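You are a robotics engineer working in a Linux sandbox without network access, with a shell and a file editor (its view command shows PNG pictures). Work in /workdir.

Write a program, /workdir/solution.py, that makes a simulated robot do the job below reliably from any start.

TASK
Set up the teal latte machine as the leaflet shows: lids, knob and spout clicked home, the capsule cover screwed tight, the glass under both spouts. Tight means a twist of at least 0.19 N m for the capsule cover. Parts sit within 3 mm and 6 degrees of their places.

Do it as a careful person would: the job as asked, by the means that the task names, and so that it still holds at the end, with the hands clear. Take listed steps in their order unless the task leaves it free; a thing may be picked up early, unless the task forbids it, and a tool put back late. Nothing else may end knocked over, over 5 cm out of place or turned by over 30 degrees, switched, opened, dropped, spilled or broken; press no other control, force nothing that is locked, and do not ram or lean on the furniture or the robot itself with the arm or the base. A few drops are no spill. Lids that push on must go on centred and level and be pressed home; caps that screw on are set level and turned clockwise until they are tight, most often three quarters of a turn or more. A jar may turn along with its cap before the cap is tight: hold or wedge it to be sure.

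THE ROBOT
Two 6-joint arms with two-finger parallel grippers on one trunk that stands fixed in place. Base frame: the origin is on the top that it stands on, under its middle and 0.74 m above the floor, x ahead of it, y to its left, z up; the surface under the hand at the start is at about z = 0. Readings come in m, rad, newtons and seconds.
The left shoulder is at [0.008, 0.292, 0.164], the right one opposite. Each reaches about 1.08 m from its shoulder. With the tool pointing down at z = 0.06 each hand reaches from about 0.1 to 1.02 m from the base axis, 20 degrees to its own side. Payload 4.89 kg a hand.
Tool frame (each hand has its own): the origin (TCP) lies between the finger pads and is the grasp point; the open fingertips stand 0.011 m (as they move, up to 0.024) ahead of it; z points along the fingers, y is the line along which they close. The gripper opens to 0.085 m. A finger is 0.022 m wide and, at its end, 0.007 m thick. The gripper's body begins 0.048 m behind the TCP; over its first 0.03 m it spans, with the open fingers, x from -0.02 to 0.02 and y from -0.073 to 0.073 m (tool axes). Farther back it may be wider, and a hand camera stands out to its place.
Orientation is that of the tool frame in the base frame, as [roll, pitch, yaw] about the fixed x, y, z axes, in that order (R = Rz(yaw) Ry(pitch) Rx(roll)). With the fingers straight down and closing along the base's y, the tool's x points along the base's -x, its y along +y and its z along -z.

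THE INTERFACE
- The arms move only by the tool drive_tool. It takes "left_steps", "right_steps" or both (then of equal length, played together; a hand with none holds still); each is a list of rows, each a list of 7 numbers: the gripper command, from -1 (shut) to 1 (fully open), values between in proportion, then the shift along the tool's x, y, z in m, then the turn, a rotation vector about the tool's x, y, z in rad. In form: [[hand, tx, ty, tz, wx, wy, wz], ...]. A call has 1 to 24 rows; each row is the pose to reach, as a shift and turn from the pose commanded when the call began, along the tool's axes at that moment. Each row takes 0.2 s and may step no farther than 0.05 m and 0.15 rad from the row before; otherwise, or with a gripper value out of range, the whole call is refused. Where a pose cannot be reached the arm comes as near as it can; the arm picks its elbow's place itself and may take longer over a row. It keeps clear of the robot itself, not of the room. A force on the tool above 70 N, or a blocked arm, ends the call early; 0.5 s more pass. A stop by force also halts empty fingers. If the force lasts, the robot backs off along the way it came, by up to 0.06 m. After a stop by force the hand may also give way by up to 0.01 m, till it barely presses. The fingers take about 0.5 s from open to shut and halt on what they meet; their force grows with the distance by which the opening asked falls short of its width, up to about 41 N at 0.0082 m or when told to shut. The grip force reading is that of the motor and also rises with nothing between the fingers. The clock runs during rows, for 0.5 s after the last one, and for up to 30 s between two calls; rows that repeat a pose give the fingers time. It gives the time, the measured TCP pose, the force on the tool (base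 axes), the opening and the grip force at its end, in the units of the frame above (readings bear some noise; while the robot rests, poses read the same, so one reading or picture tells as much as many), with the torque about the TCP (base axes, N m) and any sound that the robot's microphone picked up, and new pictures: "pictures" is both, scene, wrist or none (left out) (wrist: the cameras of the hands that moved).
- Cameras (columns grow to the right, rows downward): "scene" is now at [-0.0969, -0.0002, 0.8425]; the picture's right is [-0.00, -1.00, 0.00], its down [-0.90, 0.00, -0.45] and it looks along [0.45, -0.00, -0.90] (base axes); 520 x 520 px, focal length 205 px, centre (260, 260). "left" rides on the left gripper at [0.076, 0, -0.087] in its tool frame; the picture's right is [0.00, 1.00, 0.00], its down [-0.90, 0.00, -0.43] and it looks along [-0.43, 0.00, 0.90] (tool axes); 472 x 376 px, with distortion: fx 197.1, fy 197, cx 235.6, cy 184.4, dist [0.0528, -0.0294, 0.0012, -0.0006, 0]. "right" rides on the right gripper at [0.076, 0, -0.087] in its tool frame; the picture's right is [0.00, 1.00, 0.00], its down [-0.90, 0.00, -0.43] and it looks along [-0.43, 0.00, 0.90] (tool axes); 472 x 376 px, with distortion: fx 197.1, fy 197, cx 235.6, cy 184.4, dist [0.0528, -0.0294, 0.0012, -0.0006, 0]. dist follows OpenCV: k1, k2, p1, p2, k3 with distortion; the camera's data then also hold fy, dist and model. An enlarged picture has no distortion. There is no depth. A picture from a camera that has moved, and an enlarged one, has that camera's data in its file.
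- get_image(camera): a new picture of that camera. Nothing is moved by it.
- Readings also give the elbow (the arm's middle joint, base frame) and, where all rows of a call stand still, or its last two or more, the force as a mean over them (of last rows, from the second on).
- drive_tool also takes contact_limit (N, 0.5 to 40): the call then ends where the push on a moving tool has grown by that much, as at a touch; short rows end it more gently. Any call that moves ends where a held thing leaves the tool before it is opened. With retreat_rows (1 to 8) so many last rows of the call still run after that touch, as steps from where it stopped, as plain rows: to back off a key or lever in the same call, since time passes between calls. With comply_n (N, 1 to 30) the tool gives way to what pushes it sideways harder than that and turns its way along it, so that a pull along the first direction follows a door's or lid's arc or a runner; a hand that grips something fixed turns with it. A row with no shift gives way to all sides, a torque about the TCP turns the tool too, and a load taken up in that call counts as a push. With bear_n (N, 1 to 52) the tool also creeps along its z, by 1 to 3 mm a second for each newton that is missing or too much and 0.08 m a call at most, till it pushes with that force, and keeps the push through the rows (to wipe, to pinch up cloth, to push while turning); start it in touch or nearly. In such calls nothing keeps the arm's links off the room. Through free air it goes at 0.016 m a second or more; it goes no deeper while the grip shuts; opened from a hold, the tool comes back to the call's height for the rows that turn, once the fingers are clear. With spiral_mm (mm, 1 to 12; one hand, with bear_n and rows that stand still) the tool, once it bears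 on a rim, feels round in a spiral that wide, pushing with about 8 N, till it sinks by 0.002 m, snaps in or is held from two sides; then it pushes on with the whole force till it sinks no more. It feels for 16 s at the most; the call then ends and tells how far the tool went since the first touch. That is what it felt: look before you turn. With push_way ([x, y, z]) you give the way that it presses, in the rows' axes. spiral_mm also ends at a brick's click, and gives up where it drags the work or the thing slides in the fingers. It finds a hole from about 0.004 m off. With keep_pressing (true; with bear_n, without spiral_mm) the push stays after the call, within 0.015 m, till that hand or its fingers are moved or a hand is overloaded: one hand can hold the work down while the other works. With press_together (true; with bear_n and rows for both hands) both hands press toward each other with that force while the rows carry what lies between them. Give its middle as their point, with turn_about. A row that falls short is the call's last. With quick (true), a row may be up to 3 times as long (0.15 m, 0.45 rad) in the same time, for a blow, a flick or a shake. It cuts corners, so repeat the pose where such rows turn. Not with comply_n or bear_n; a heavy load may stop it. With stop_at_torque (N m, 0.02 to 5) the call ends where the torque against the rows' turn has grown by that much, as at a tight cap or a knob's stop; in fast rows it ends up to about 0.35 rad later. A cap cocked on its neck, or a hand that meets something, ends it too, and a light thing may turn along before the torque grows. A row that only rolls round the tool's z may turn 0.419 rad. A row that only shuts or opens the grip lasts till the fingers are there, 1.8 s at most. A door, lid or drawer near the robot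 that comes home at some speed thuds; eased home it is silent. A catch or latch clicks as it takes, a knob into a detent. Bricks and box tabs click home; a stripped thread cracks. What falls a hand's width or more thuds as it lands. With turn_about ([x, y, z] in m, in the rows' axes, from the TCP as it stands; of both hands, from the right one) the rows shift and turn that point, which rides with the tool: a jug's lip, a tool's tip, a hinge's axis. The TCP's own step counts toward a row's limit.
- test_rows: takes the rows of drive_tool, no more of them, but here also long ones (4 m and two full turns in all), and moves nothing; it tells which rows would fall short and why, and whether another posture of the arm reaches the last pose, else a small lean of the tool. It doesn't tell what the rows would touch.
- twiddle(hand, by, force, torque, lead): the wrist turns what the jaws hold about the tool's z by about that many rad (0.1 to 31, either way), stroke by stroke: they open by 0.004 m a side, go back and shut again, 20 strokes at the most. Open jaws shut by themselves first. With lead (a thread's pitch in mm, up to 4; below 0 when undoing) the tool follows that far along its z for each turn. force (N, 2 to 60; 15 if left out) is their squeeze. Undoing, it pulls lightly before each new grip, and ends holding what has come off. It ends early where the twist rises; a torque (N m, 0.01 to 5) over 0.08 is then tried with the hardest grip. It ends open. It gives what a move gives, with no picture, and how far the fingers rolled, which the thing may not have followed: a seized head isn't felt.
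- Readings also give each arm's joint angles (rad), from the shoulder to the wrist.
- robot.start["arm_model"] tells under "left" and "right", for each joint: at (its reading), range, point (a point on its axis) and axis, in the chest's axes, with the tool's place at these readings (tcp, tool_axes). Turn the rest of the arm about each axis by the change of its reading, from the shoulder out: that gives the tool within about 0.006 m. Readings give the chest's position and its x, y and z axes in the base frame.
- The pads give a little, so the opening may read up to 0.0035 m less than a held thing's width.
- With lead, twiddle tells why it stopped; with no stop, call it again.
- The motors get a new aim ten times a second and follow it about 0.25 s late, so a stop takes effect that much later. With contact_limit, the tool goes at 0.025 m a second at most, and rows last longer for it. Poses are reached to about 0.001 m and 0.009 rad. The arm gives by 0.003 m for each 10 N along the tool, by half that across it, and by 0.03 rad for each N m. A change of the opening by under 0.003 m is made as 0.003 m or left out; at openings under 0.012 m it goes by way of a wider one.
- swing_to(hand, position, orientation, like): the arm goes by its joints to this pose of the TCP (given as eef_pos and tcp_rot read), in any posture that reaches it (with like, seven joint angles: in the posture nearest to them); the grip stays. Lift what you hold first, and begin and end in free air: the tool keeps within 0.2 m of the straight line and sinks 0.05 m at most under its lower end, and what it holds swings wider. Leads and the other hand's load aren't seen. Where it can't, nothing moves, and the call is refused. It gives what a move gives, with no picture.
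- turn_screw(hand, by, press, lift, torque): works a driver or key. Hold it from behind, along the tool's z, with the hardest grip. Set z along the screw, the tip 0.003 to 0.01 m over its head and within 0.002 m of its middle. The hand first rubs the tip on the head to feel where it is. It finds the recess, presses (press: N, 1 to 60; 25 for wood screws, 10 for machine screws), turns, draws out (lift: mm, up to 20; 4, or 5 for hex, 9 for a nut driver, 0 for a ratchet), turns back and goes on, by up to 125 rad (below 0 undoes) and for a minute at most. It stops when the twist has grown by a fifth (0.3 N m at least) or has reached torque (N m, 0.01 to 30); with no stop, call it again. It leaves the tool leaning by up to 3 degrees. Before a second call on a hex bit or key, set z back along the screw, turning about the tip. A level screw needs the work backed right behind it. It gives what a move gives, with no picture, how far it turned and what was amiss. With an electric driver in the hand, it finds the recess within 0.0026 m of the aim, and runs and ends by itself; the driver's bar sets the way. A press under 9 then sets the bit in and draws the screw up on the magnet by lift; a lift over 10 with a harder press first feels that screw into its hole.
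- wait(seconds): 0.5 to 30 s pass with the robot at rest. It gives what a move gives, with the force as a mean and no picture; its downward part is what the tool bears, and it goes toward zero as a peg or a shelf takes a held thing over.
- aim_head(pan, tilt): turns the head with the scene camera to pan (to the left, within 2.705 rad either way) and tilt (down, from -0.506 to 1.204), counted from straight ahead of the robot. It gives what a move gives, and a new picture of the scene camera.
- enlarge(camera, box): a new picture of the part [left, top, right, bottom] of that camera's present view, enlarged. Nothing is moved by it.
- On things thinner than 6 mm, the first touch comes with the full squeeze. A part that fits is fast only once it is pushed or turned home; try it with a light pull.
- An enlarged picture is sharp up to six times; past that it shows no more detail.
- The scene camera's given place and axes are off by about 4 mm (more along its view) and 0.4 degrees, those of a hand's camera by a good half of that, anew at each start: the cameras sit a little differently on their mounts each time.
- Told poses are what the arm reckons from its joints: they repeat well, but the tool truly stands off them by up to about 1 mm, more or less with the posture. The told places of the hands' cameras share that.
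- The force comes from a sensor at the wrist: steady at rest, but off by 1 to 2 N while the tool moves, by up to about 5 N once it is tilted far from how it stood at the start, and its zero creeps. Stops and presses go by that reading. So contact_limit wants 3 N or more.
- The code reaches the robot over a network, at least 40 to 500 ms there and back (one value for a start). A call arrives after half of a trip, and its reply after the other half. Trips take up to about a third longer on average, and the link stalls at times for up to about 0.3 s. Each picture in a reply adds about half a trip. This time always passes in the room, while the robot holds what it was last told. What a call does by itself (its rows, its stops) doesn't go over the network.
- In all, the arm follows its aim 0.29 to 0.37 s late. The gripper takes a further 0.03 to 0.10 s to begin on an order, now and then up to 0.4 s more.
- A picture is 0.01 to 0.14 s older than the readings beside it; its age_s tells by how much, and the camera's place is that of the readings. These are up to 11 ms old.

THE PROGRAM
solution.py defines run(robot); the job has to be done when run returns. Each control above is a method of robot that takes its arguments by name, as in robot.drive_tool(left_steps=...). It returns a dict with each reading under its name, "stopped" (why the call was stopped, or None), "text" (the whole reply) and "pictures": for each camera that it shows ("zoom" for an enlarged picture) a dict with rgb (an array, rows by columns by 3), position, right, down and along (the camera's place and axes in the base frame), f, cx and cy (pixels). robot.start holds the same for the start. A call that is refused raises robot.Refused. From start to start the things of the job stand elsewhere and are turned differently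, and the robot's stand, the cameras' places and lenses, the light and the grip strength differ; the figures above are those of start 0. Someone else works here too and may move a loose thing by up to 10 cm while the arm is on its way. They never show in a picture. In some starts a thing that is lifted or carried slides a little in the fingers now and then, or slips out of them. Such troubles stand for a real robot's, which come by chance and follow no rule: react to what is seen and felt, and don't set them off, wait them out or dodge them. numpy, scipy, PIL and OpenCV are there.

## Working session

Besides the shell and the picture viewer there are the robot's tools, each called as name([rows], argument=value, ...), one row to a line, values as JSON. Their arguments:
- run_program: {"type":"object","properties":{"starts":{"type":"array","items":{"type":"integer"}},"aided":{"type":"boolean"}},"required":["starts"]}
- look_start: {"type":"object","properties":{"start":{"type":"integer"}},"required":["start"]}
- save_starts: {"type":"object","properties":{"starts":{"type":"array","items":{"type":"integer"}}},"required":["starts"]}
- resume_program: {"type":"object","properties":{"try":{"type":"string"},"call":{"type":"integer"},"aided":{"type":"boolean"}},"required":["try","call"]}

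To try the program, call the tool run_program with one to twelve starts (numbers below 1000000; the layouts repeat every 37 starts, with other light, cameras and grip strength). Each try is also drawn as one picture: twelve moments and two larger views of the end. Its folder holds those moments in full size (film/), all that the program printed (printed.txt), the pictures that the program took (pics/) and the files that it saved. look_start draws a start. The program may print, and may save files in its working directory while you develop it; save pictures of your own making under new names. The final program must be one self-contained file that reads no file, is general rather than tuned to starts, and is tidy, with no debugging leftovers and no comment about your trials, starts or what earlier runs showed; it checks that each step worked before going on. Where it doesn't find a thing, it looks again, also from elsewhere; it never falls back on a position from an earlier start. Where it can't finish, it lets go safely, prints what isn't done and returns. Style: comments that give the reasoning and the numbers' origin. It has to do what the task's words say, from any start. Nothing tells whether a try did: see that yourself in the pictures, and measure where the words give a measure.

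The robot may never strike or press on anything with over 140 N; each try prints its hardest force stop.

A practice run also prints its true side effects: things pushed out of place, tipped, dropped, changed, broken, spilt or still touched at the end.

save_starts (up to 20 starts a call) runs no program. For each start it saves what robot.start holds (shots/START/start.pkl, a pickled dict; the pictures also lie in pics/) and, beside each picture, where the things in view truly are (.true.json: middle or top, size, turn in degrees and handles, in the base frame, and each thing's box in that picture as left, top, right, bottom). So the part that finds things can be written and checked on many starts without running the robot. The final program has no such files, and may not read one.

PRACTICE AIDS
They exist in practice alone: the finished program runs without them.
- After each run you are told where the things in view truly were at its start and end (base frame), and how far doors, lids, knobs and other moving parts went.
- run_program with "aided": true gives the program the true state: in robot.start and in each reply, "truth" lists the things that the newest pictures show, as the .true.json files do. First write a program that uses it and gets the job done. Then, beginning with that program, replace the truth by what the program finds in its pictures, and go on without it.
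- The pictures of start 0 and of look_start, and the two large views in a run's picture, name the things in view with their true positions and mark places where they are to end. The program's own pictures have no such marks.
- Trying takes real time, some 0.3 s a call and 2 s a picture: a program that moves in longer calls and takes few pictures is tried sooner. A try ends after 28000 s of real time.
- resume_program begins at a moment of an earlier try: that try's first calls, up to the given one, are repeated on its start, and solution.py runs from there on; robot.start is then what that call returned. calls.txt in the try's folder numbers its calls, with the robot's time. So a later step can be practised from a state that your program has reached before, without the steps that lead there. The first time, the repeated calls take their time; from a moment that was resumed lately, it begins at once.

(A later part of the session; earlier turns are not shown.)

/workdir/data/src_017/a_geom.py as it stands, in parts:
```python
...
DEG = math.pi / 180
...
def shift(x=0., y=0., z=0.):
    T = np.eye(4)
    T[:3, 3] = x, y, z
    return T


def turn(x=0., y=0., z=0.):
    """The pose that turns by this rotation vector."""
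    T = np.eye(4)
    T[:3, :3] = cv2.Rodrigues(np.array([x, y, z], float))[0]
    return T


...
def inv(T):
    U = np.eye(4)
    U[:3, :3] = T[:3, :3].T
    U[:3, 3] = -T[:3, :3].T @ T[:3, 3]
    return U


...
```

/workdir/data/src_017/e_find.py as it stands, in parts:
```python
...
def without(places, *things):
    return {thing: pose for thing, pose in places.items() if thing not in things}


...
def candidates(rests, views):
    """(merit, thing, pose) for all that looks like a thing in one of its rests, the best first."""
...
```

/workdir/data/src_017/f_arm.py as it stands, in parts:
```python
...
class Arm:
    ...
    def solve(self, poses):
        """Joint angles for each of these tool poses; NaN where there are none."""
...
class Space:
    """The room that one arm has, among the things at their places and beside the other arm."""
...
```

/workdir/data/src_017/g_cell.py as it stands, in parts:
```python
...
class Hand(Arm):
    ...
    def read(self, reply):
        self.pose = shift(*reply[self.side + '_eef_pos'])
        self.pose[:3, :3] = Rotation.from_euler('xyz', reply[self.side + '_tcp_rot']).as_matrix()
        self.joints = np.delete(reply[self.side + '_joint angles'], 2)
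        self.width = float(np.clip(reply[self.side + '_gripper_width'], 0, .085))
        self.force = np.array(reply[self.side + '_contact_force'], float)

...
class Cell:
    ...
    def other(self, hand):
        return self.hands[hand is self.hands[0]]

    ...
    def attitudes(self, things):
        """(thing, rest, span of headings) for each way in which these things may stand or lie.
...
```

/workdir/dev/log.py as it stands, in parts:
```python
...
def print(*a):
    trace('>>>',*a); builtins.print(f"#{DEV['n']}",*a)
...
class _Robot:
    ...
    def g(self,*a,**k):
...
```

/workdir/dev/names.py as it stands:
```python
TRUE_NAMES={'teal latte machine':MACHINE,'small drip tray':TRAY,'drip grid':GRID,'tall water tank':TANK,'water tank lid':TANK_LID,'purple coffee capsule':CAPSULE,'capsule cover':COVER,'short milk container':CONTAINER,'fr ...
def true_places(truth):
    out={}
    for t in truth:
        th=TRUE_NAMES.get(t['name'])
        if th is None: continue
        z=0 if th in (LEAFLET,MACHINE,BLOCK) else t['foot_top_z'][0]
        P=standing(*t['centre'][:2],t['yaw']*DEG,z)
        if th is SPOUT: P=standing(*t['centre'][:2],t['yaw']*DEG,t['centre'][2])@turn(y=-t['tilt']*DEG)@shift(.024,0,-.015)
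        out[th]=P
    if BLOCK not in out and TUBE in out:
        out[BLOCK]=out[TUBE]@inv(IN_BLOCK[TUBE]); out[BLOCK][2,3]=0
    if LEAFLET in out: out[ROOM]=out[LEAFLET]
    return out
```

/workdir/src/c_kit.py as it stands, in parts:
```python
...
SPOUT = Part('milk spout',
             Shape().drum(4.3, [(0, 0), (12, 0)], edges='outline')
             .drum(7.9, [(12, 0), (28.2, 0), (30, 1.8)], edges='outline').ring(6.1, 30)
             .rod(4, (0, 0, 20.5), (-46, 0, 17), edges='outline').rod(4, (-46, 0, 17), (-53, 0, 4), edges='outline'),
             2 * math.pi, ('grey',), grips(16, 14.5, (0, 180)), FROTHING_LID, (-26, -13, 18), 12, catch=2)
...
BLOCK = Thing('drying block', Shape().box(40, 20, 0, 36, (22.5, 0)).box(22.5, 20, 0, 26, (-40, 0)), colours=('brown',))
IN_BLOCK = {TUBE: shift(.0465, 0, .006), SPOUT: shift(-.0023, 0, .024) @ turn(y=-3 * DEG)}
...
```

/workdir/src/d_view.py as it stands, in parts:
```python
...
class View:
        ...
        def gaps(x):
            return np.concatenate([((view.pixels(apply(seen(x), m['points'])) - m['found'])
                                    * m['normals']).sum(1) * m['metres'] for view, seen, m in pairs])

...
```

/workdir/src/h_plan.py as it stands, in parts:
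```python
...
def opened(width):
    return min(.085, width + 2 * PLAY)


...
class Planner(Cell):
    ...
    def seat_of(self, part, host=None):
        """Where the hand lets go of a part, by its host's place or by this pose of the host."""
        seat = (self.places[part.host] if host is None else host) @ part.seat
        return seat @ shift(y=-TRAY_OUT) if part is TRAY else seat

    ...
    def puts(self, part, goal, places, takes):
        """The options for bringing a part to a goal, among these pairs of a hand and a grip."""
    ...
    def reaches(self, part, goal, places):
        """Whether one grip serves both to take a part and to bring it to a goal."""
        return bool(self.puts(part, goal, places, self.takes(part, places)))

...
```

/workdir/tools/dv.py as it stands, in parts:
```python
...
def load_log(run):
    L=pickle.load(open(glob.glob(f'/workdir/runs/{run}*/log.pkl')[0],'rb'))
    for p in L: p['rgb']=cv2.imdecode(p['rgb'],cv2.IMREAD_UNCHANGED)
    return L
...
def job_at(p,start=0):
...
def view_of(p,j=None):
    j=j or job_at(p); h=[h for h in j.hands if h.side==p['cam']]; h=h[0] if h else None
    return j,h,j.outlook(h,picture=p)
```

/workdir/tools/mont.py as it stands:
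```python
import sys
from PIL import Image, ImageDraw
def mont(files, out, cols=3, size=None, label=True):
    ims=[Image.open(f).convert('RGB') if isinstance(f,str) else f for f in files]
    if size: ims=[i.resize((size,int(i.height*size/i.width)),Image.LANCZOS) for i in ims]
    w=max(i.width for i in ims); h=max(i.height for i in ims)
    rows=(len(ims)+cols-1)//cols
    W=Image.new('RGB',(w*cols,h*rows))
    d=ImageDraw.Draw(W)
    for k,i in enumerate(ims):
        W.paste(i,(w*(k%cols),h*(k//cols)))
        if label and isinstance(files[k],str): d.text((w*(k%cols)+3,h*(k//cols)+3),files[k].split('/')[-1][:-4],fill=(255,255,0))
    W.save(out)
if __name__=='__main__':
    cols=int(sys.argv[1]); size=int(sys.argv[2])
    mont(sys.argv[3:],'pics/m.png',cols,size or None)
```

run_program(starts=[222,223,224,225,226,227], aided=true)

```text
start 222: the program ran to its end; ended at 658 s after 370 calls; force stops 0; side effects: none; picture: runs/018_start222/film.png
truly, at the start (base frame, m): teal latte machine middle [0.373, -0.061, 0.092], turned -94.0 degrees; small drip tray middle [0.122, -0.079, 0.012], turned -168.0 degrees; drip grid middle [0.526, 0.214, 0.007], turned 114.0 degrees; tall water tank middle [0.259, 0.342, 0.07], turned -142.0 degrees; short milk container middle [0.468, -0.384, 0.048], turned 72.0 degrees; suction tube middle [0.273, -0.353, 0.069], turned -79.0 degrees; latte glass middle [0.171, 0.129, 0.038], turned -28.0 degrees; water tank lid middle [0.461, 0.332, 0.013], turned -142.0 degrees; capsule cover middle [0.222, 0.027, 0.023], turned -92.0 degrees; frothing lid middle [0.366, -0.378, 0.015], turned 92.0 degrees; milk spout middle [0.259, -0.282, 0.038], turned -79.0 degrees; leaflet middle [0.624, -0.07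, 0.233], turned -90.0 degrees; letter d middle [0.443, -0.546, 0.038], turned -90.0 degrees; letter e middle [0.443, -0.592, 0.038], turned -90.0 degrees; letter h middle [0.387, -0.546, 0.038], turned -90.0 degrees; letter f middle [0.443, -0.638, 0.038], turned -90.0 degrees
truly, at the end (base frame, m): teal latte machine middle [0.373, -0.061, 0.092], turned -94.0 degrees; small drip tray middle [0.122, -0.079, 0.012], turned -168.0 degrees; drip grid middle [0.526, 0.214, 0.007], turned 114.0 degrees; tall water tank middle [0.259, 0.342, 0.07], turned -142.0 degrees; short milk container middle [0.322, -0.152, 0.06], turned 86.0 degrees; suction tube middle [0.326, -0.166, 0.083], turned 26.0 degrees; latte glass middle [0.171, 0.129, 0.038], turned -28.0 degrees; water tank lid middle [0.461, 0.332, 0.013], turned -142.0 degrees; capsule cover middle [0.222, 0.027, 0.023], turned -92.0 degrees; frothing lid middle [0.322, -0.152, 0.116], turned -94.0 degrees; froth knob middle [0.325, -0.166, 0.142], turned -17.0 degrees; milk spout middle [0.315, -0.101, 0.134], turned -98.0 degrees; leaflet middle [0.624, -0.07, 0.233], turned -90.0 degrees; drying block middle [0.264, -0.308, 0.018], turned -79.0 degrees; letter d middle [0.443, -0.546, 0.038], turned -90.0 degrees; letter h middle [0.387, -0.546, 0.038], turned -90.0 degrees
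#258 Trouble: the milk spout has slipped out of the fingers.
#369 Not fitted: []
off: 7
calls 370 time 657 cpu 93

start 223: the program ran to its end; ended at 582 s after 362 calls; force stops 0; side effects: none; picture: runs/018_start223/film.png
truly, at the start (base frame, m): teal latte machine middle [0.397, -0.015, 0.092], turned -91.0 degrees; small drip tray middle [0.4, 0.21, 0.012], turned 13.0 degrees; drip grid middle [0.138, 0.123, 0.007], turned -12.0 degrees; tall water tank middle [0.337, 0.421, 0.07], turned 115.0 degrees; purple coffee capsule middle [0.449, -0.221, 0.013], turned -43.0 degrees; short milk container middle [0.242, -0.334, 0.048], turned -25.0 degrees; suction tube middle [0.342, -0.299, 0.069], turned -86.0 degrees; latte glass middle [0.223, 0.138, 0.038], turned 163.0 degrees; water tank lid middle [0.509, 0.303, 0.013], turned -126.0 degrees; capsule cover middle [0.265, 0.239, 0.023], turned 126.0 degrees; frothing lid middle [0.221, -0.078, 0.015], turned -42.0 degrees; froth knob middle [0.344, -0.417, 0.011], turned -25.0 degrees; milk spout middle [0.337, -0.227, 0.038], turned -86.0 degrees; leaflet middle [0.624, -0.02, 0.233], turned -90.0 degrees; drying block middle [0.339, -0.252, 0.018], turned -86.0 degrees; letter d middle [0.443, -0.496, 0.038], turned -90.0 degrees
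truly, at the end (base frame, m): teal latte machine middle [0.397, -0.015, 0.092], turned -91.0 degrees; small drip tray middle [0.4, 0.21, 0.012], turned 13.0 degrees; drip grid middle [0.138, 0.123, 0.007], turned -12.0 degrees; tall water tank middle [0.337, 0.421, 0.07], turned 115.0 degrees; purple coffee capsule middle [0.449, -0.221, 0.013], turned -43.0 degrees; short milk container middle [0.351, -0.109, 0.06], turned -91.0 degrees; suction tube middle [0.355, -0.123, 0.083], turned -46.0 degrees; latte glass middle [0.223, 0.138, 0.038], turned 163.0 degrees; water tank lid middle [0.509, 0.303, 0.013], turned -126.0 degrees; capsule cover middle [0.265, 0.239, 0.023], turned 126.0 degrees; frothing lid middle [0.351, -0.109, 0.116], turned -91.0 degrees; froth knob middle [0.355, -0.123, 0.142], turned 49.0 degrees; milk spout middle [0.339, -0.059, 0.134], turned -91.0 degrees; letter d middle [0.443, -0.496, 0.038], turned -90.0 degrees; letter e middle [0.443, -0.542, 0.038], turned -90.0 degrees; letter h middle [0.387, -0.496, 0.038], turned -90.0 degrees
#251 Trouble: the milk spout has slipped out of the fingers.
#361 Not fitted: []
off: 7
calls 362 time 582 cpu 78

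start 224: the program ran to its end; ended at 504 s after 336 calls; force stops 0; side effects: none; picture: runs/018_start224/film.png
truly, at the start (base frame, m): teal latte machine middle [0.357, 0.035, 0.092], turned -91.0 degrees; small drip tray middle [0.186, 0.398, 0.012], turned -25.0 degrees; drip grid middle [0.174, 0.046, 0.007], turned -155.0 degrees; tall water tank middle [0.413, 0.285, 0.07], turned 167.0 degrees; purple coffee capsule middle [0.182, -0.101, 0.013], turned 102.0 degrees; short milk container middle [0.379, -0.23, 0.048], turned 174.0 degrees; suction tube middle [0.296, -0.272, 0.069], turned -84.0 degrees; latte glass middle [0.074, 0.236, 0.038], turned 91.0 degrees; water tank lid middle [0.36, 0.414, 0.013], turned 68.0 degrees; capsule cover middle [0.193, 0.187, 0.023], turned 152.0 degrees; frothing lid middle [0.143, -0.241, 0.015], turned 161.0 degrees; froth knob middle [0.39, -0.349, 0.011], turned -83.0 degrees; milk spout middle [0.288, -0.2, 0.038], turned -84.0 degrees; leaflet middle [0.579, 0.031, 0.233], turned -90.0 degrees; letter d middle [0.393, -0.446, 0.038], turned -90.0 degrees; letter e middle [0.393, -0.492, 0.038], turned -90.0 degrees
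truly, at the end (base frame, m): teal latte machine middle [0.357, 0.035, 0.092], turned -91.0 degrees; small drip tray middle [0.186, 0.398, 0.012], turned -25.0 degrees; drip grid middle [0.174, 0.046, 0.007], turned -155.0 degrees; tall water tank middle [0.413, 0.285, 0.07], turned 167.0 degrees; purple coffee capsule middle [0.182, -0.101, 0.013], turned 102.0 degrees; short milk container middle [0.311, -0.059, 0.06], turned 89.0 degrees; suction tube middle [0.315, -0.072, 0.083], turned -47.0 degrees; latte glass middle [0.074, 0.236, 0.038], turned 91.0 degrees; water tank lid middle [0.36, 0.414, 0.013], turned 68.0 degrees; capsule cover middle [0.193, 0.187, 0.023], turned 152.0 degrees; frothing lid middle [0.311, -0.059, 0.116], turned -91.0 degrees; froth knob middle [0.315, -0.073, 0.142], turned 38.0 degrees; milk spout middle [0.299, -0.009, 0.134], turned -92.0 degrees; leaflet middle [0.579, 0.031, 0.233], turned -90.0 degrees; letter d middle [0.393, -0.446, 0.038], turned -90.0 degrees; letter h middle [0.337, -0.446, 0.038], turned -90.0 degrees
#246 Trouble: the milk spout has slipped out of the fingers.
#335 Not fitted: []
off: 7
calls 336 time 504 cpu 75

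start 225: the program ran to its end; ended at 431 s after 275 calls; force stops 0; side effects: none; picture: runs/018_start225/film.png
truly, at the start (base frame, m): teal latte machine middle [0.373, 0.084, 0.092], turned -93.0 degrees; small drip tray middle [0.455, 0.301, 0.012], turned -48.0 degrees; drip grid middle [0.201, 0.177, 0.007], turned -137.0 degrees; tall water tank middle [0.545, 0.469, 0.07], turned 26.0 degrees; purple coffee capsule middle [0.085, 0.22, 0.013], turned 44.0 degrees; short milk container middle [0.518, -0.206, 0.048], turned -8.0 degrees; suction tube middle [0.259, -0.203, 0.069], turned -120.0 degrees; latte glass middle [0.378, 0.516, 0.038], turned -31.0 degrees; water tank lid middle [0.365, 0.409, 0.013], turned -94.0 degrees; capsule cover middle [0.313, 0.308, 0.023], turned 151.0 degrees; frothing lid middle [0.386, -0.233, 0.015], turned 95.0 degrees; froth knob middle [0.402, -0.15, 0.011], turned -21.0 degrees; milk spout middle [0.295, -0.141, 0.038], turned -120.0 degrees; leaflet middle [0.624, 0.08, 0.233], turned -90.0 degrees; drying block middle [0.282, -0.163, 0.018], turned -120.0 degrees; letter d middle [0.443, -0.396, 0.038], turned -90.0 degrees
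truly, at the end (base frame, m): teal latte machine middle [0.373, 0.084, 0.092], turned -93.0 degrees; small drip tray middle [0.455, 0.301, 0.012], turned -48.0 degrees; drip grid middle [0.201, 0.177, 0.007], turned -137.0 degrees; tall water tank middle [0.545, 0.469, 0.07], turned 26.0 degrees; purple coffee capsule middle [0.085, 0.22, 0.013], turned 44.0 degrees; short milk container middle [0.322, -0.008, 0.06], turned 87.0 degrees; suction tube middle [0.326, -0.022, 0.083], turned -90.0 degrees; latte glass middle [0.378, 0.516, 0.038], turned -31.0 degrees; water tank lid middle [0.365, 0.409, 0.013], turned -94.0 degrees; capsule cover middle [0.313, 0.308, 0.023], turned 151.0 degrees; frothing lid middle [0.322, -0.008, 0.116], turned -93.0 degrees; froth knob middle [0.326, -0.022, 0.142], turned 6.0 degrees; milk spout middle [0.417, -0.304, 0.006], turned -63.0 degrees; leaflet middle [0.624, 0.08, 0.233], turned -90.0 degrees; letter d middle [0.443, -0.396, 0.038], turned -90.0 degrees; letter h middle [0.387, -0.396, 0.038], turned -90.0 degrees
#253 Trouble: the milk spout has slipped out of the fingers.
#274 Giving up: the milk spout could not be fitted.
#274 Not fitted: ['milk spout']
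off: 8
calls 275 time 396 cpu 106

start 226: the program ran to its end; ended at 497 s after 319 calls; force stops 0; side effects: none; picture: runs/018_start226/film.png
truly, at the start (base frame, m): teal latte machine middle [0.345, 0.083, 0.092], turned -90.0 degrees; small drip tray middle [0.381, 0.349, 0.012], turned -28.0 degrees; drip grid middle [0.053, 0.105, 0.007], turned -126.0 degrees; tall water tank middle [0.543, 0.41, 0.07], turned 28.0 degrees; purple coffee capsule middle [0.199, 0.117, 0.013], turned 127.0 degrees; short milk container middle [0.475, -0.208, 0.048], turned -56.0 degrees; suction tube middle [0.227, -0.209, 0.069], turned -98.0 degrees; latte glass middle [0.3, 0.54, 0.038], turned -78.0 degrees; capsule cover middle [0.192, 0.01, 0.023], turned -81.0 degrees; frothing lid middle [0.332, -0.194, 0.015], turned 44.0 degrees; froth knob middle [0.205, -0.054, 0.011], turned 100.0 degrees; milk spout middle [0.237, -0.137, 0.038], turned -98.0 degrees; leaflet middle [0.568, 0.074, 0.233], turned -91.0 degrees; letter d middle [0.393, -0.396, 0.038], turned -90.0 degrees
truly, at the end (base frame, m): teal latte machine middle [0.345, 0.083, 0.092], turned -90.0 degrees; small drip tray middle [0.381, 0.349, 0.012], turned -28.0 degrees; drip grid middle [0.053, 0.105, 0.007], turned -126.0 degrees; tall water tank middle [0.543, 0.41, 0.07], turned 28.0 degrees; purple coffee capsule middle [0.199, 0.117, 0.013], turned 127.0 degrees; short milk container middle [0.3, -0.012, 0.06], turned -91.0 degrees; suction tube middle [0.304, -0.026, 0.083], turned -75.0 degrees; latte glass middle [0.3, 0.54, 0.038], turned -78.0 degrees; capsule cover middle [0.192, 0.01, 0.023], turned -81.0 degrees; frothing lid middle [0.3, -0.012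, 0.116], turned -91.0 degrees; froth knob middle [0.304, -0.026, 0.142], turned 99.0 degrees; milk spout middle [0.287, 0.039, 0.134], turned -90.0 degrees; leaflet middle [0.568, 0.074, 0.233], turned -91.0 degrees; letter d middle [0.393, -0.396, 0.038], turned -90.0 degrees; letter h middle [0.337, -0.396, 0.038], turned -90.0 degrees; letter e middle [0.393, -0.442, 0.038], turned -90.0 degrees
#263 Trouble: the milk spout has slipped out of the fingers.
#318 Not fitted: []
off: 7
calls 319 time 496 cpu 68

start 227: the program ran to its end; ended at 516 s after 308 calls; force stops 0; side effects: none; picture: runs/018_start227/film.png
truly, at the start (base frame, m): teal latte machine middle [0.407, 0.072, 0.092], turned -87.0 degrees; small drip tray middle [0.209, 0.085, 0.012], turned 105.0 degrees; drip grid middle [0.217, -0.019, 0.007], turned -70.0 degrees; tall water tank middle [0.49, 0.337, 0.07], turned 102.0 degrees; purple coffee capsule middle [0.263, -0.261, 0.013], turned -55.0 degrees; short milk container middle [0.435, -0.127, 0.048], turned 0.0 degrees; suction tube middle [0.381, -0.293, 0.069], turned -71.0 degrees; latte glass middle [0.136, 0.315, 0.038], turned -4.0 degrees; water tank lid middle [0.315, 0.303, 0.013], turned -174.0 degrees; capsule cover middle [0.149, 0.175, 0.023], turned 159.0 degrees; frothing lid middle [0.157, -0.109, 0.015], turned -13.0 degrees; froth knob middle [0.282, -0.139, 0.011], turned -66.0 degrees; milk spout middle [0.358, -0.224, 0.038], turned -71.0 degrees; leaflet middle [0.624, 0.03, 0.233], turned -90.0 degrees; letter d middle [0.443, -0.446, 0.038], turned -90.0 degrees; letter e middle [0.443, -0.492, 0.038], turned -90.0 degrees
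truly, at the end (base frame, m): teal latte machine middle [0.407, 0.072, 0.092], turned -87.0 degrees; small drip tray middle [0.209, 0.085, 0.012], turned 105.0 degrees; drip grid middle [0.217, -0.019, 0.007], turned -70.0 degrees; tall water tank middle [0.49, 0.337, 0.07], turned 102.0 degrees; purple coffee capsule middle [0.263, -0.261, 0.013], turned -55.0 degrees; short milk container middle [0.367, -0.025, 0.06], turned 93.0 degrees; suction tube middle [0.372, -0.038, 0.083], turned -34.0 degrees; water tank lid middle [0.315, 0.303, 0.013], turned -174.0 degrees; capsule cover middle [0.149, 0.175, 0.023], turned 159.0 degrees; frothing lid middle [0.367, -0.025, 0.116], turned -87.0 degrees; froth knob middle [0.372, -0.039, 0.142], turned -33.0 degrees; milk spout middle [0.351, 0.025, 0.134], turned -84.0 degrees; leaflet middle [0.624, 0.03, 0.233], turned -90.0 degrees; drying block middle [0.366, -0.249, 0.018], turned -71.0 degrees; letter d middle [0.443, -0.446, 0.038], turned -90.0 degrees; letter h middle [0.387, -0.446, 0.038], turned -90.0 degrees
#250 Trouble: the milk spout has slipped out of the fingers.
#307 Not fitted: []
off: 7
calls 308 time 516 cpu 59
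```

```bash
cd /workdir && for s in 222 223 224 226 227; do echo "=== $s"; sed -n '/== SPILL/,$p' runs/018_start$s/trace.txt | grep -v "^        \|review\|^final" | grep "==\|milk spout\|TOUCH\|snap" | cut -c1-170 | grep -v "go_and_see\|== lose\|== tiles" | head -48; done | head -150
```

```text
=== 222
#254 == SPILL milk spout 60
>>> Trouble: the milk spout has slipped out of the fingers.
#258 t=457 == back_off
    #267 identify milk spout -> 0.37 milk spout [295.66 124.08   7.96] lean 90 vs truth [-15.22  -9.19 -22.04] 179.1
    #268 identify milk spout -> 0.38 milk spout [295.79 124.13   7.96] lean 90 vs truth [-15.09  -9.14 -22.04] 179.8
    #277 identify milk spout -> 0.64 milk spout [295.92 126.59   7.96] lean 90 vs truth [-14.96  -6.68 -22.04] -0.2
#277 t=480 == detour milk spout
#277 t=480 == righting milk spout
#277 t=480 == take milk spout [right cost 10.2 tilt -50 w 8 BENCH]
    #281 identify milk spout -> 0.62 milk spout [296.44 125.23   7.96] lean 90 vs truth [-14.44  -8.04 -22.04] 2.2
    #281 measure milk spout met 0.69 moved [ 0.52 -1.36 -0.12] [0.18 2.45 0.02] vs truth [-14.44  -8.04 -22.16] 2.2
    #281 measure milk spout met 0.68 moved [ 1.18 -1.31 -0.12] [0.16 2.23 0.02] vs truth [-14.4   -8.33 -22.17] 2.3
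    #281 measure milk spout met 0.50 moved [ 0.59  1.27 -0.05] [-0.09  1.15  0.01] vs truth [  5.57  26.1  -22.09] -3.5
    #281 measure milk spout met 0.50 moved [0.17 1.96 0.1 ] [ 0.41 -0.   -1.95] vs truth [-0.6  11.74  0.7 ] -7.5
    #281 measure milk spout met 0.49 moved [-3.48  4.13 -0.  ] [ 0.01  0.11 -0.  ] vs truth [ 47.23   7.08 -22.04] -170.4
    #281 measure milk spout met 0.40 moved [ 0.47  0.33 -0.07] [ 0.07 -0.91  0.  ] vs truth [  8.26 -28.32 -22.11] 141.4
    #281 measure milk spout met 0.37 moved [ 0.86 -0.08 -0.07] [ 0.36 -0.01 -1.7 ] vs truth [ 27.53 -13.53   0.53] 162.8
    #281 measure milk spout met 0.29 moved [ 0.19  1.07 -0.04] [0.59 0.   0.08] vs truth [ 25.97   7.79 -18.34] -53.4
    #281 measure milk spout met 0.34 moved [-0.69  0.96 -0.03] [-0.03 -0.   -0.  ] vs truth [  8.05 -24.63 -18.33] 48.7
    #281 measure milk spout met 0.69 moved [ 0.52 -1.36 -0.12] [0.18 2.45 0.02] vs truth [-14.44  -8.04 -22.16] 2.2
    #284 measure milk spout met 0.75 moved [-0.1  -0.22 -0.17] [-0.01 -0.1   0.01] vs truth [-14.54  -8.26 -22.21] 2.1
    #288 measure_load milk spout met 0.75 moved [ 0.15  0.09 -0.19] [-0.   -0.06 -0.02] vs truth [-14.57  -8.11 -22.71] 1.6
#295 t=517 == hand_on milk spout [right cost 10.2 tilt -50 w 8 BENCH] 
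#295 t=517 == set_down right 
    #299 measure_load milk spout met 0.75 moved [-0.19  0.11  0.08] [ 0.   -0.02 -0.03] vs truth [-0.57  0.24  0.77] -0.7
    milk spout: load - goal [-0.34 -0.28 -1.15] F=[-0.2  1.2  5.3]
    #319 identify milk spout -> 0.69 milk spout [ 264.01 -306.12   25.38] lean 7 vs truth [ 0.68  0.64 -0.01] 0.4
#319 t=566 == take milk spout [right cost 3.2 tilt 0 w 16]
    #323 measure milk spout met 0.88 moved [-0.53 -2.21  2.19] [ 3.   -2.4   0.45] vs truth [ 0.15 -1.57  2.18] 0.9
    #326 measure milk spout met 0.89 moved [-0.28 -0.01 -0.18] [-0.33  0.03 -0.19] vs truth [-0.14 -1.59  2.  ] 0.7
    #329 measure_load milk spout met 0.86 moved [-0.14  0.18  0.03] [-0.02  0.01  0.12] vs truth [-0.36 -1.02  2.44] 0.4
#338 t=588 == hand_on milk spout [right cost 3.2 tilt 0 w 16] 
#338 t=588 == put milk spout [right cost 1.8 tilt 0 w 16]
    #341 measure_load milk spout met 0.82 moved [0.07 0.05 0.04] [-0.01  0.02  0.09] vs truth [-0.3  -1.55  1.53] 0.1
    #348 t=614 drive_tool right p=[ 311.2 -125.5  161.6] F=[0.  0.  1.8] M=[ 0.02 -0.05  0.  ] w=16.0 ff=42.0 stopped in row 13 (right hand): TOUCH
    milk spout: load - goal [-0.16  0.4   3.12] F=[0.  0.  1.8]
#354 t=626 == finish right milk spout 
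#354 t=626 == press_with_fingertips right milk spout
    #358 t=634 drive_tool right p=[ 311.  -126.   174.3] F=[0.4 0.1 1.4] M=[-0.08  0.05 -0.01] w=0.0 ff=38.9 stopped in row 8 (right hand): TOUCH
    #362 t=641 drive_tool right p=[ 310.9 -125.4  172.7] F=[-3.1 -2.4 26.8] M=[-0.11  0.14  0.  ] w=0.0 ff=38.7 heard: snap
    #368 check milk spout met 0.85 moved [-1.64  1.32  1.01] [-4.46  1.75 -4.26] vs truth [-2.22  0.39  1.22] -0.4
    #368 check milk spout met 0.91 moved [0.75 0.85 1.1 ] [ 0.97 -1.01 -3.82] vs truth [ 0.17 -0.08  1.31] 0.1
#368 t=654 == wind_up
#368 t=654 == back_off
#368 t=654 == back_off
=== 223
#248 == SPILL milk spout 60
>>> Trouble: the milk spout has slipped out of the fingers.
#251 t=404 == back_off
    #262 identify milk spout -> 0.21 milk spout [ 547.59 -351.3     7.96] lean 90 vs truth [-28.56   5.73 -22.04] 54.5
    #271 identify milk spout -> 0.63 milk spout [ 592.2  -354.03    7.96] lean 90 vs truth [ 16.05   3.01 -22.04] -0.2
#271 t=423 == detour milk spout
#271 t=423 == righting milk spout
#271 t=423 == take milk spout [right cost 7.6 tilt -50 w 8 BENCH]
    #274 identify milk spout -> 0.63 milk spout [ 591.78 -353.      7.96] lean 90 vs truth [ 15.63   4.04 -22.04] 0.9
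    #274 measure milk spout met 0.70 moved [-0.42  1.03  0.11] [0.08 1.02 0.  ] vs truth [ 15.63   4.04 -21.93] 0.9
    #274 measure milk spout met 0.69 moved [ 0.31 -0.8  -0.24] [-0.12 -1.52  0.01] vs truth [ 16.05   5.61 -22.28] 2.1
    #274 measure milk spout met 0.45 moved [-0.77 -0.58 -0.02] [ 0.3   0.   -1.41] vs truth [-2.02 -8.74  0.58] -4.5
    #274 measure milk spout met 0.41 moved [-0.69 -1.58 -0.03] [ 0.17  2.22 -0.  ] vs truth [-51.69   6.69 -22.07] -164.7
    #274 measure milk spout met 0.43 moved [-0.42 -0.44 -0.11] [ 0.04 -0.57 -0.  ] vs truth [-13.85 -23.96 -22.15] -7.4
    #274 measure milk spout met 0.39 moved [ 0.81 -0.53 -0.07] [-0.02  0.22 -0.  ] vs truth [-30.36  43.83 -22.11] -178.9
    #274 measure milk spout met 0.38 moved [1.16 1.23 0.03] [-0.29  0.    1.38] vs truth [-36.93  18.47   0.64] -168.4
    #274 measure milk spout met 0.51 moved [ 2.56 -1.78 -0.55] [ 7.12 -0.    1.  ] vs truth [ 15.29   5.7  -18.85] 93.7
    #274 measure milk spout met 0.29 moved [-0.27 -0.96 -0.05] [ 0.52 -0.    0.07] vs truth [ -5.88   5.45 -18.35] -20.7
    #274 measure milk spout met 0.70 moved [-0.42  1.03  0.11] [0.08 1.02 0.  ] vs truth [ 15.63   4.04 -21.93] 0.9
    #277 measure milk spout met 0.72 moved [ 0.23  1.1  -0.14] [0.03 0.53 0.01] vs truth [ 15.86   5.14 -22.18] 1.4
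    #283 measure_load milk spout met 0.73 moved [ 0.07 -0.81  0.77] [ 0.68 -0.7   1.62] vs truth [ 16.6    4.02 -21.58] -179.4
#292 t=454 == hand_on milk spout [right cost 7.6 tilt -50 w 8 BENCH] 
#292 t=454 == set_down right 
    #295 measure_load milk spout met 0.77 moved [-0.04 -0.02  0.04] [-0.   -0.03  0.01] vs truth [-0.29  1.    0.78] 1.9
    milk spout: load - goal [-0.32  0.55 -2.91] F=[-2.  4.  4.]
    #315 identify milk spout -> 0.70 milk spout [ 337.08 -249.41   25.42] lean 6 vs truth [-1.82  0.4   0.03] 1.2
#315 t=494 == take milk spout [left cost 3.5 tilt 0 w 16]
    #319 measure milk spout met 0.72 moved [-0.37 -0.64 -0.05] [ 0.02 -0.17 -0.16] vs truth [-2.19 -0.24 -0.02] 1.0
    #322 measure milk spout met 0.81 moved [ 0.28  0.3  -0.1 ] [-0.15 -0.07  0.05] vs truth [-1.91  0.06 -0.12] 1.1
    #329 measure_load milk spout met 0.88 moved [-0.36  0.38  0.06] [ 0.04  0.   -0.23] vs truth [-0.47  0.39  0.46] -0.1
#332 t=521 == hand_on milk spout [left cost 3.5 tilt 0 w 16] 
#332 t=521 == put milk spout [left cost 1.8 tilt 0 w 16]
    #335 measure_load milk spout met 0.89 moved [-0.   -0.04  0.02] [ 0.06  0.01 -0.15] vs truth [ 0.21  0.62 -1.34] 0.1
    #342 t=544 drive_tool left p=[339.2 -82.8 159.5] F=[-0.1 -0.3  1.5] M=[ 0.01  0.05 -0.01] w=16.0 ff=33.5 stopped in row 15 (left hand): TOUCH
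    milk spout: load - goal [ 0.41 -0.42  0.61] F=[-0.1 -0.3  1.5]
#348 t=556 == finish left milk spout 
#348 t=556 == press_with_fingertips left milk spout
    #352 t=564 drive_tool left p=[338.6 -82.6 174.6] F=[1.6 0.  1. ] M=[-0.02  0.23  0.  ] w=0.0 ff=31.5 stopped in row 10 (left hand): TOUCH
    #356 t=571 drive_tool left p=[338.4 -83.  172.9] F=[-3.6  1.6 26.2] M=[0.08 0.29 0.  ] w=0.0 ff=28.7 heard: snap
    #360 check milk spout met 0.90 moved [ 0.15 -0.41 -0.55] [-0.02  0.11  0.02] vs truth [0.02 0.23 0.85] 0.2
#360 t=577 == wind_up
#360 t=577 == back_off
#361 t=582 == back_off
=== 224
#243 == SPILL milk spout 60
>>> Trouble: the milk spout has slipped out of the fingers.
#246 t=369 == back_off
    #252 identify milk spout -> 0.59 milk spout [ 573.56 -305.29    7.96] lean 90 vs truth [ 13.89 -11.41 -22.04] 0.1
    #253 identify milk spout -> 0.57 milk spout [ 573.77 -305.33    7.96] lean 90 vs truth [ 14.1  -11.45 -22.04] -0.1
#253 t=377 == detour milk spout
#253 t=377 == righting milk spout
#253 t=377 == righting milk spout 
#253 t=377 == righting milk spout 
#253 t=377 == righting milk spout 
#253 t=377 == righting milk spout 
#253 t=377 == righting milk spout 
#253 t=377 == take milk spout [right cost 3.6 tilt 0 w 8 BENCH]
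    #257 identify milk spout -> 0.60 milk spout [ 572.6  -307.58    7.96] lean 90 vs truth [ 12.93 -13.7  -22.04] -2.5
    #257 measure milk spout met 0.66 moved [-1.1  -0.96  0.13] [-0.06  0.73  0.01] vs truth [ 13.   -12.41 -21.92] -0.8
    #257 measure milk spout met 0.69 moved [2.42 1.02 0.27] [ 0.02 -0.2  -0.  ] vs truth [ 12.93 -13.7  -21.78] -2.5
    #257 measure milk spout met 0.43 moved [-1.51  2.8   0.2 ] [ 1.47  0.   -6.91] vs truth [5.53 7.3  0.81] 4.5
    #257 measure milk spout met 0.44 moved [-1.23  0.74 -0.01] [-0.25  0.    1.2 ] vs truth [-41.61  -7.22   0.59] -174.4
    #257 measure milk spout met 0.44 moved [-0.56 -0.91 -0.03] [ 0.17 -2.31  0.  ] vs truth [-45.25  13.64 -22.07] 179.6
    #257 measure milk spout met 0.35 moved [-0.19 -0.38 -0.01] [-0.9  -0.   -0.13] vs truth [-15.98  -0.8  -18.31] 165.7
    #257 measure milk spout met 0.46 moved [ 3.38  1.05 -0.34] [-0.04 -0.54  0.  ] vs truth [  3.11  26.75 -22.38] 6.3
    #257 measure milk spout met 0.34 moved [0.   0.45 0.01] [-0.12 -0.   -0.02] vs truth [-25.81   9.16 -18.29] 168.1
    #257 measure milk spout met 0.28 moved [-0.34  0.75  0.01] [-0.05 -0.72  0.  ] vs truth [-31.62 -38.55 -22.03] -145.5
    #257 measure milk spout met 0.66 moved [-1.1  -0.96  0.13] [-0.06  0.73  0.01] vs truth [ 13.   -12.41 -21.92] -0.8
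    #260 measure milk spout met 0.75 moved [ 0.54 -1.51  0.08] [ 0.13 -1.7   0.  ] vs truth [ 13.54 -13.92 -21.97] 0.9
    #267 measure_load milk spout met 0.78 moved [-0.92 -4.68 -0.29] [0.44 6.92 1.58] vs truth [ 11.41 -14.24 -23.14] 179.1
#275 t=408 == hand_on milk spout [right cost 3.6 tilt 0 w 8 BENCH] 
#275 t=408 == set_down right 
    #278 measure_load milk spout met 0.75 moved [-0.08 -0.02 -0.05] [-0.01 -0.09 -0.02] vs truth [ -8.46  14.73 -22.91] 178.8
    #280 t=422 drive_tool right p=[ 525.2 -304.6   25.8] F=[-0.3 -0.3  1. ] M=[ 0.02 -0.04  0.01] w=8.1 ff=52.1 stopped in row 7 (right hand): TOUCH
    #291 identify milk spout -> 0.60 milk spout [ 495.67 -286.39    7.96] lean 90 vs truth [ -8.33  13.61 -22.04] -1.0
#291 t=426 == take milk spout [right cost 4.3 tilt 40 w 8]
    #295 identify milk spout -> 0.47 milk spout [ 496.16 -286.77    7.96] lean 90 vs truth [ -7.84  13.23 -22.04] -1.0
    #295 measure milk spout met 0.75 moved [ 0.49 -0.38  0.09] [ 0.   -0.03 -0.  ] vs truth [ -7.84  13.23 -21.95] -1.0
    #295 measure milk spout met 0.65 moved [-0.18  0.94 -0.01] [-0.01  0.19 -0.  ] vs truth [ -8.64  12.8  -22.05] -0.2
    #295 measure milk spout met 0.63 moved [-0.14  3.81  0.63] [-1.18  0.    5.54] vs truth [-12.23  -7.67   1.24] 3.8
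    #295 measure milk spout met 0.74 moved [-0.75 -5.96 -0.14] [  0.87 -11.53  -0.  ] vs truth [ -7.79  13.4  -22.18] -1.2
    #295 measure milk spout met 0.39 moved [ 0.46  0.26 -0.01] [-0.15  0.    0.7 ] vs truth [49.12 -2.04  0.6 ] -171.3
    #295 measure milk spout met 0.27 moved [-0.44  0.36  0.  ] [0.73 0.   0.11] vs truth [ 36.97   9.17 -18.3 ] -141.5
    #295 measure milk spout met 0.31 moved [ 0.35 -1.02  0.01] [-0.02 -0.29  0.  ] vs truth [ 42.6    8.88 -22.03] 169.7
    #295 measure milk spout met 0.47 moved [ 0.46 -2.57  0.09] [-7.03  0.   -0.99] vs truth [ -2.89 -13.19 -18.21] 26.7
    #295 measure milk spout met 0.00 moved [-1.85 -0.03  0.01] [-0.06 -0.75 -0.  ] vs truth [ 20.03  45.05 -22.03] -114.7
    #295 measure milk spout met 0.66 moved [-0.27 -0.64  0.01] [ 0.04 -0.57  0.  ] vs truth [ -8.6   12.98 -22.03] -0.4
    #298 measure milk spout met 0.66 moved [-0.14 -0.24 -0.01] [-0.03  0.42 -0.  ] vs truth [ -8.74  12.74 -22.06] -0.9
    #302 measure_load milk spout met 0.59 moved [ 0.01  0.18 -0.02] [-0.01  0.02 -0.  ] vs truth [ -9.26  12.23 -23.31] 179.6
#310 t=449 == hand_on milk spout [right cost 4.3 tilt 40 w 8] 
#310 t=449 == put milk spout [right cost 3.0 tilt 40 w 8]
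    #314 measure_load milk spout met 0.59 moved [ 0.01  0.07 -0.01] [ 0.   -0.01  0.01] vs truth [1.2  0.05 2.07] -0.1
=== 226
#260 == SPILL milk spout 60
>>> Trouble: the milk spout has slipped out of the fingers.
#263 t=405 == back_off
    #273 identify milk spout -> 0.44 milk spout [ 347.19 -223.26   30.6 ] lean 168 vs truth [-11.85  37.99   0.6 ] -179.2
    #274 identify milk spout -> 0.54 milk spout [ 350.63 -276.07    7.96] lean 90 vs truth [ -8.42 -14.82 -22.04] -1.1
    #275 identify milk spout -> 0.56 milk spout [ 350.59 -276.04    7.96] lean 90 vs truth [ -8.45 -14.8  -22.04] -1.4
#275 t=414 == take milk spout [right cost 4.7 tilt 40 w 8]
    #279 identify milk spout -> 0.44 milk spout [ 352.05 -275.5     7.96] lean 90 vs truth [ -6.99 -14.25 -22.04] -0.0
    #279 measure milk spout met 0.73 moved [1.46 0.54 0.  ] [ 0.1  -1.31 -0.  ] vs truth [ -6.99 -14.25 -22.04] -0.0
    #279 measure milk spout met 0.70 moved [-1.89 -0.64 -0.03] [-0.11  1.47 -0.  ] vs truth [ -6.21 -13.95 -22.07] 1.3
```

```bash
cd /workdir && sed -n '/== SPILL/,$p' runs/018_start225/trace.txt | grep -v "review\|^final" | cut -c1-170 | head -40
```

```text
#250 == SPILL milk spout 60
#253 t=373 == lose milk spout 
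>>> Trouble: the milk spout has slipped out of the fingers.
#253 t=377 == back_off
#262 t=381 == go_and_see right milk spout  
    #265 identify milk spout -> 0.29 milk spout [ 400.54 -259.27   30.6 ] lean 168 vs truth [-23.27  58.1    0.6 ] 165.0
#267 t=396 == tiles
    #273 search 8 rests, 7 views, 2.1 s
        0.65 milk spout [ 441.11 -319.67    7.96] lean 90 vs truth [ 17.3   -2.31 -22.04] 2.8
        0.52 milk spout [ 417.74 -325.98   30.6 ] lean 168 vs truth [-6.07 -8.62  0.6 ] -7.4
        0.41 milk spout [ 397.1  -277.16   30.6 ] lean 168 vs truth [-26.71  40.2    0.6 ] 179.5
        0.40 milk spout [ 402.17 -335.88    7.96] lean 90 vs truth [-21.64 -18.52 -22.04] -7.9
        0.36 milk spout [ 405.18 -285.51   30.6 ] lean 168 vs truth [-18.63  31.86   0.6 ] 169.8
        0.35 milk spout [576.95 463.52  30.6 ] lean 168 vs truth [153.14 780.88   0.6 ] -82.4
        0.35 milk spout [583.84 468.11  30.6 ] lean 168 vs truth [160.03 785.48   0.6 ] -82.5
        0.33 milk spout [ 401.07 -287.31   11.7 ] lean 98 vs truth [-22.74  30.05 -18.3 ] 161.4
        0.33 milk spout [ 384.58 -291.6     7.96] lean 90 vs truth [-39.23  25.76 -22.04] 176.3
        0.32 milk spout [614.79 485.28  30.6 ] lean 168 vs truth [190.98 802.65   0.6 ] 91.8
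        0.32 milk spout [ 410.27 -275.41    7.96] lean 90 vs truth [-13.54  41.96 -22.04] -166.6
        0.31 milk spout [ 414.2  -334.63    7.96] lean 90 vs truth [ -9.61 -17.26 -22.04] 10.8
        0.30 milk spout [618.21 488.12  30.6 ] lean 168 vs truth [194.4  805.48   0.6 ] 82.4
    #274 identify milk spout -> 0.61 milk spout [ 439.24 -319.53    7.96] lean 90 vs truth [ 15.43  -2.17 -22.04] -0.4
#274 t=396 == detour milk spout
#274 t=396 == righting milk spout
#274 t=396 == righting milk spout 
#274 t=396 == righting milk spout 
#274 t=396 == righting milk spout 
#274 t=396 == righting milk spout 
#274 t=396 == righting milk spout 
#274 t=396 == righting milk spout 
#274 t=396 == righting milk spout 
#274 t=396 == righting milk spout 
#274 t=396 == righting milk spout 
#274 t=396 == righting milk spout 
#274 t=396 == righting milk spout 
#274 t=396 == righting milk spout 
#274 t=396 == righting milk spout 
#274 t=396 == righting milk spout 
#274 t=396 == righting milk spout 
#274 t=396 == righting milk spout 
```

```bash
cd /workdir && cat tools/dv.py | head -60; cat > dev/t92.py <<'EOF'
exec(open('/workdir/tools/dv.py').read())
import time
L=load_log('018_start225'); e=[x for x in L if x['n']<=274][-1]
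j=job_at(e,3) if False else None
print([ (x['n'],x['stage']) for x in L[-4:]])
EOF
python3 dev/t92.py
```

```text
import sys,pickle,glob,os
sys.path.insert(0,'/workdir/tools')
for _f in sorted(glob.glob('/workdir/src/*.py')):
    exec(compile(open(_f).read(),_f,'exec'))
from mont import mont
from PIL import Image
np.set_printoptions(precision=2,suppress=True,linewidth=170)
def draw(view,items,scale=1,label='',reach=None):
    im=cv2.resize(view.rgb,None,fx=scale,fy=scale,interpolation=cv2.INTER_CUBIC).copy()
    for shape,seen in items:
        s,px,n,d,w=view.edges(shape,seen)
        for p in px:
            cv2.circle(im,tuple(np.round(((p+.5)*scale-.5)*8).astype(int)),6,(255,0,0),-1,cv2.LINE_AA,3)
    cv2.putText(im,label,(3,12),0,.42,(255,255,0),1,cv2.LINE_AA)
    return Image.fromarray(im)
exec(open('/workdir/dev/names.py').read())
BY_NAME={t.name:t for t in PARTS+[MACHINE,BLOCK,LEAFLET,ROOM,BENCH,MAST]}
def load_log(run):
    L=pickle.load(open(glob.glob(f'/workdir/runs/{run}*/log.pkl')[0],'rb'))
    for p in L: p['rgb']=cv2.imdecode(p['rgb'],cv2.IMREAD_UNCHANGED)
    return L
class Fake:
    def __init__(s,i=0): s.start=pickle.load(open(f'/workdir/shots/{i}/start.pkl','rb'))
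def job_at(p,start=0):
    j=Job(Fake(start)); j.places={BY_NAME[k]:v for k,v in p['places'].items()}
    for h in j.hands:
        d=p['hands'][h.side]; h.pose=d['pose']; h.joints=d['joints']; h.width=d['width']; h.camera.mount[:]=d['mount']; h.camera.on_carrier=d.get('on_carrier',h.camera.on_carrier); h.load=d['load'] and (BY_NAME[d['load'][0]],d['load'][1])
    j.seated=[BY_NAME[n] for n in p.get('seated',[])]
    j.dropped={BY_NAME[n] for n in p.get('dropped',[])}
    j.scene.mount[:]=p.get('scene_mount',0)
    if p['cam']=='scene': j.scene.on_carrier=Camera(p,np.eye(4)).on_carrier
    return j
def view_of(p,j=None):
    j=j or job_at(p); h=[h for h in j.hands if h.side==p['cam']]; h=h[0] if h else None
    return j,h,j.outlook(h,picture=p)
[(271, 'tiles'), (272, 'tiles'), (273, 'tiles'), (274, 'follow_hunches')]
```

```bash
cd /workdir && cat > dev/t92.py <<'EOF'
exec(open('/workdir/tools/dv.py').read())
import time
L=load_log('018_start225'); e=L[-1] if L[-1]['n']==274 else [x for x in L if x['n']<=274][-1]
j=job_at(e,3)
j.places[SPOUT]=[T for n,T in e['hunches'] if n=='milk spout'][-1] if 0 else None
T=max(candidates(j.attitudes([SPOUT]),[ (lambda v:(setattr(v,'places',without(j.places,SPOUT)),v)[1])(view_of(e,j)[2])]),key=lambda c:c[0]) if not j.places.pop(SPOUT) else None
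print(T); j.places[SPOUT]=T[2]
print({t.name:np.round(P[:3,3],3) for t,P in j.places.items()})
takes=j.takes(SPOUT,j.places); print('takes',[(h.side,SPOUT.fallen_grips.index(g)) for h,g in takes])
side=[r for r,_ in SPOUT.falls[:2] if np.abs((inv(r)@j.places[SPOUT])[2,2])>.9 or 1]
noz=[g for g in SPOUT.fallen_grips[:24] if (j.places[SPOUT]@g.tool)[2,2]<-.3 and abs((j.places[SPOUT]@g.tool)[2,1])<.1]
allp=list(itertools.product(j.hands,noz))
print('seat',[(h.side,SPOUT.fallen_grips.index(g)) for h,g in j.puts(SPOUT,j.seat_of(SPOUT),j.places,allp)])
for yaw in range(0,360,15):
    spot=j.places[BLOCK]@shift(*IN_BLOCK[SPOUT][:3,3])@turn(z=yaw*DEG)
    print(yaw,[(h.side,SPOUT.fallen_grips.index(g)) for h,g in j.puts(SPOUT,spot,j.places,allp)], j.reaches(SPOUT,j.seat_of(SPOUT),{**j.places,SPOUT:spot}))
EOF
python3 dev/t92.py
```

```text
(np.float64(0.6228549426853767), <__main__.Part object at 0x7f6c6b16f4d0>, array([[ 0.46, -0.03, -0.89,  0.44],
       [-0.89,  0.07, -0.46, -0.32],
       [ 0.07,  1.  ,  0.  ,  0.01],
       [ 0.  ,  0.  ,  0.  ,  1.  ]]))
{'bench': array([0., 0., 0.]), 'mast': array([0., 0., 0.]), 'leaflet': array([0.62, 0.08, 0.  ]), 'machine': array([ 0.37,  0.08, -0.  ]), 'room': array([0.62, 0.08, 0.  ]), 'capsule': array([ 0.09,  0.22, -0.  ]), 'drip grid': array([ 0.2 ,  0.18, -0.  ]), 'drying block': array([ 0.28, -0.16,  0.  ]), 'capsule cover': array([ 0.32,  0.31, -0.  ]), 'drip tray': array([ 0.46,  0.3 , -0.  ]), 'tank lid': array([0.37, 0.41, 0.  ]), 'water tank': array([ 0.55,  0.47, -0.  ]), 'glass': array([ 0.38,  0.52, -0.  ]), 'milk container': array([ 0.32, -0.01,  0.01]), 'frothing lid': array([ 0.32, -0.01,  0.1 ]), 'suction tube': array([ 0.33, -0.02,  0.02]), 'froth knob': array([ 0.33, -0.02,  0.13]), 'milk spout': array([ 0.44, -0.32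,  0.01])}
takes [('left', 36), ('right', 36), ('right', 40), ('left', 47), ('right', 47), ('right', 48), ('right', 50), ('right', 52)]
seat []
0 [] True
15 [] True
30 [] True
45 [] True
60 [] True
75 [] True
90 [] True
105 [] True
120 [] True
135 [] True
150 [] True
165 [] True
180 [] True
195 [] True
210 [] True
225 [] True
240 [] True
255 [] True
270 [] True
285 [] True
300 [] True
315 [] True
330 [] True
345 [] True
```

```bash
cd /workdir && cat >> dev/t92.py <<'EOF'
print(len(noz),[SPOUT.fallen_grips.index(g) for g in noz])
for yaw in range(0,360,45):
    spot=j.places[BLOCK]@shift(*IN_BLOCK[SPOUT][:3,3])@turn(z=yaw*DEG)
    out=[]
    for h in j.hands:
        for g in noz:
            q=h.solve(spot@g.tool)
            S=lambda P: Space(h,P,j.other(h),None).gaps(q,opened(g.width),landing=True)[0]*1e3
            a=S(without(j.places,SPOUT))
            worst=min(without(j.places,SPOUT),key=lambda t:S({t:j.places[t]}))
            out.append('-' if not np.isfinite(q).all() else f'{a:.0f}{worst.name[:3]}')
    print(yaw,out)
EOF
python3 dev/t92.py | tail -9
```

```text
6 [0, 5, 8, 13, 17, 20]
0 ['-11dry', '-11dry', '-12dry', '-12dry', '-15dry', '-15dry', '-11dry', '-11dry', '-12dry', '-', '-15dry', '-']
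45 ['-9dry', '-9dry', '-9dry', '-9dry', '-43lea', '-43lea', '-9dry', '-9dry', '-9dry', '-9dry', '-32lea', '-32lea']
90 ['-11mil', '-33mil', '-27fro', '-40mil', '-56mac', '-56mac', '-11mil', '-33mil', '-27fro', '-40mil', '-52mac', '-52mac']
135 ['-28mac', '-28mac', '-19fro', '-19fro', '-', '-43mac', '-18fro', '-18fro', '-19fro', '-19fro', '-4fro', '-5ben']
180 ['-17dry', '-17dry', '-28mas', '-28mas', '-58mas', '-58mas', '-17dry', '-17dry', '-18dry', '-18dry', '-21mas', '-21mas']
225 ['-20mas', '-20mas', '-15mas', '-15mas', '-18mas', '-18mas', '-', '-', '-', '-', '-', '-']
270 ['-5dry', '-5dry', '-21ben', '-21ben', '-53ben', '-53ben', '-', '-', '-', '-', '-', '-']
315 ['2dry', '-', '-0dry', '-0dry', '3dry', '-5ben', '-', '-', '-', '-', '-', '-']
```

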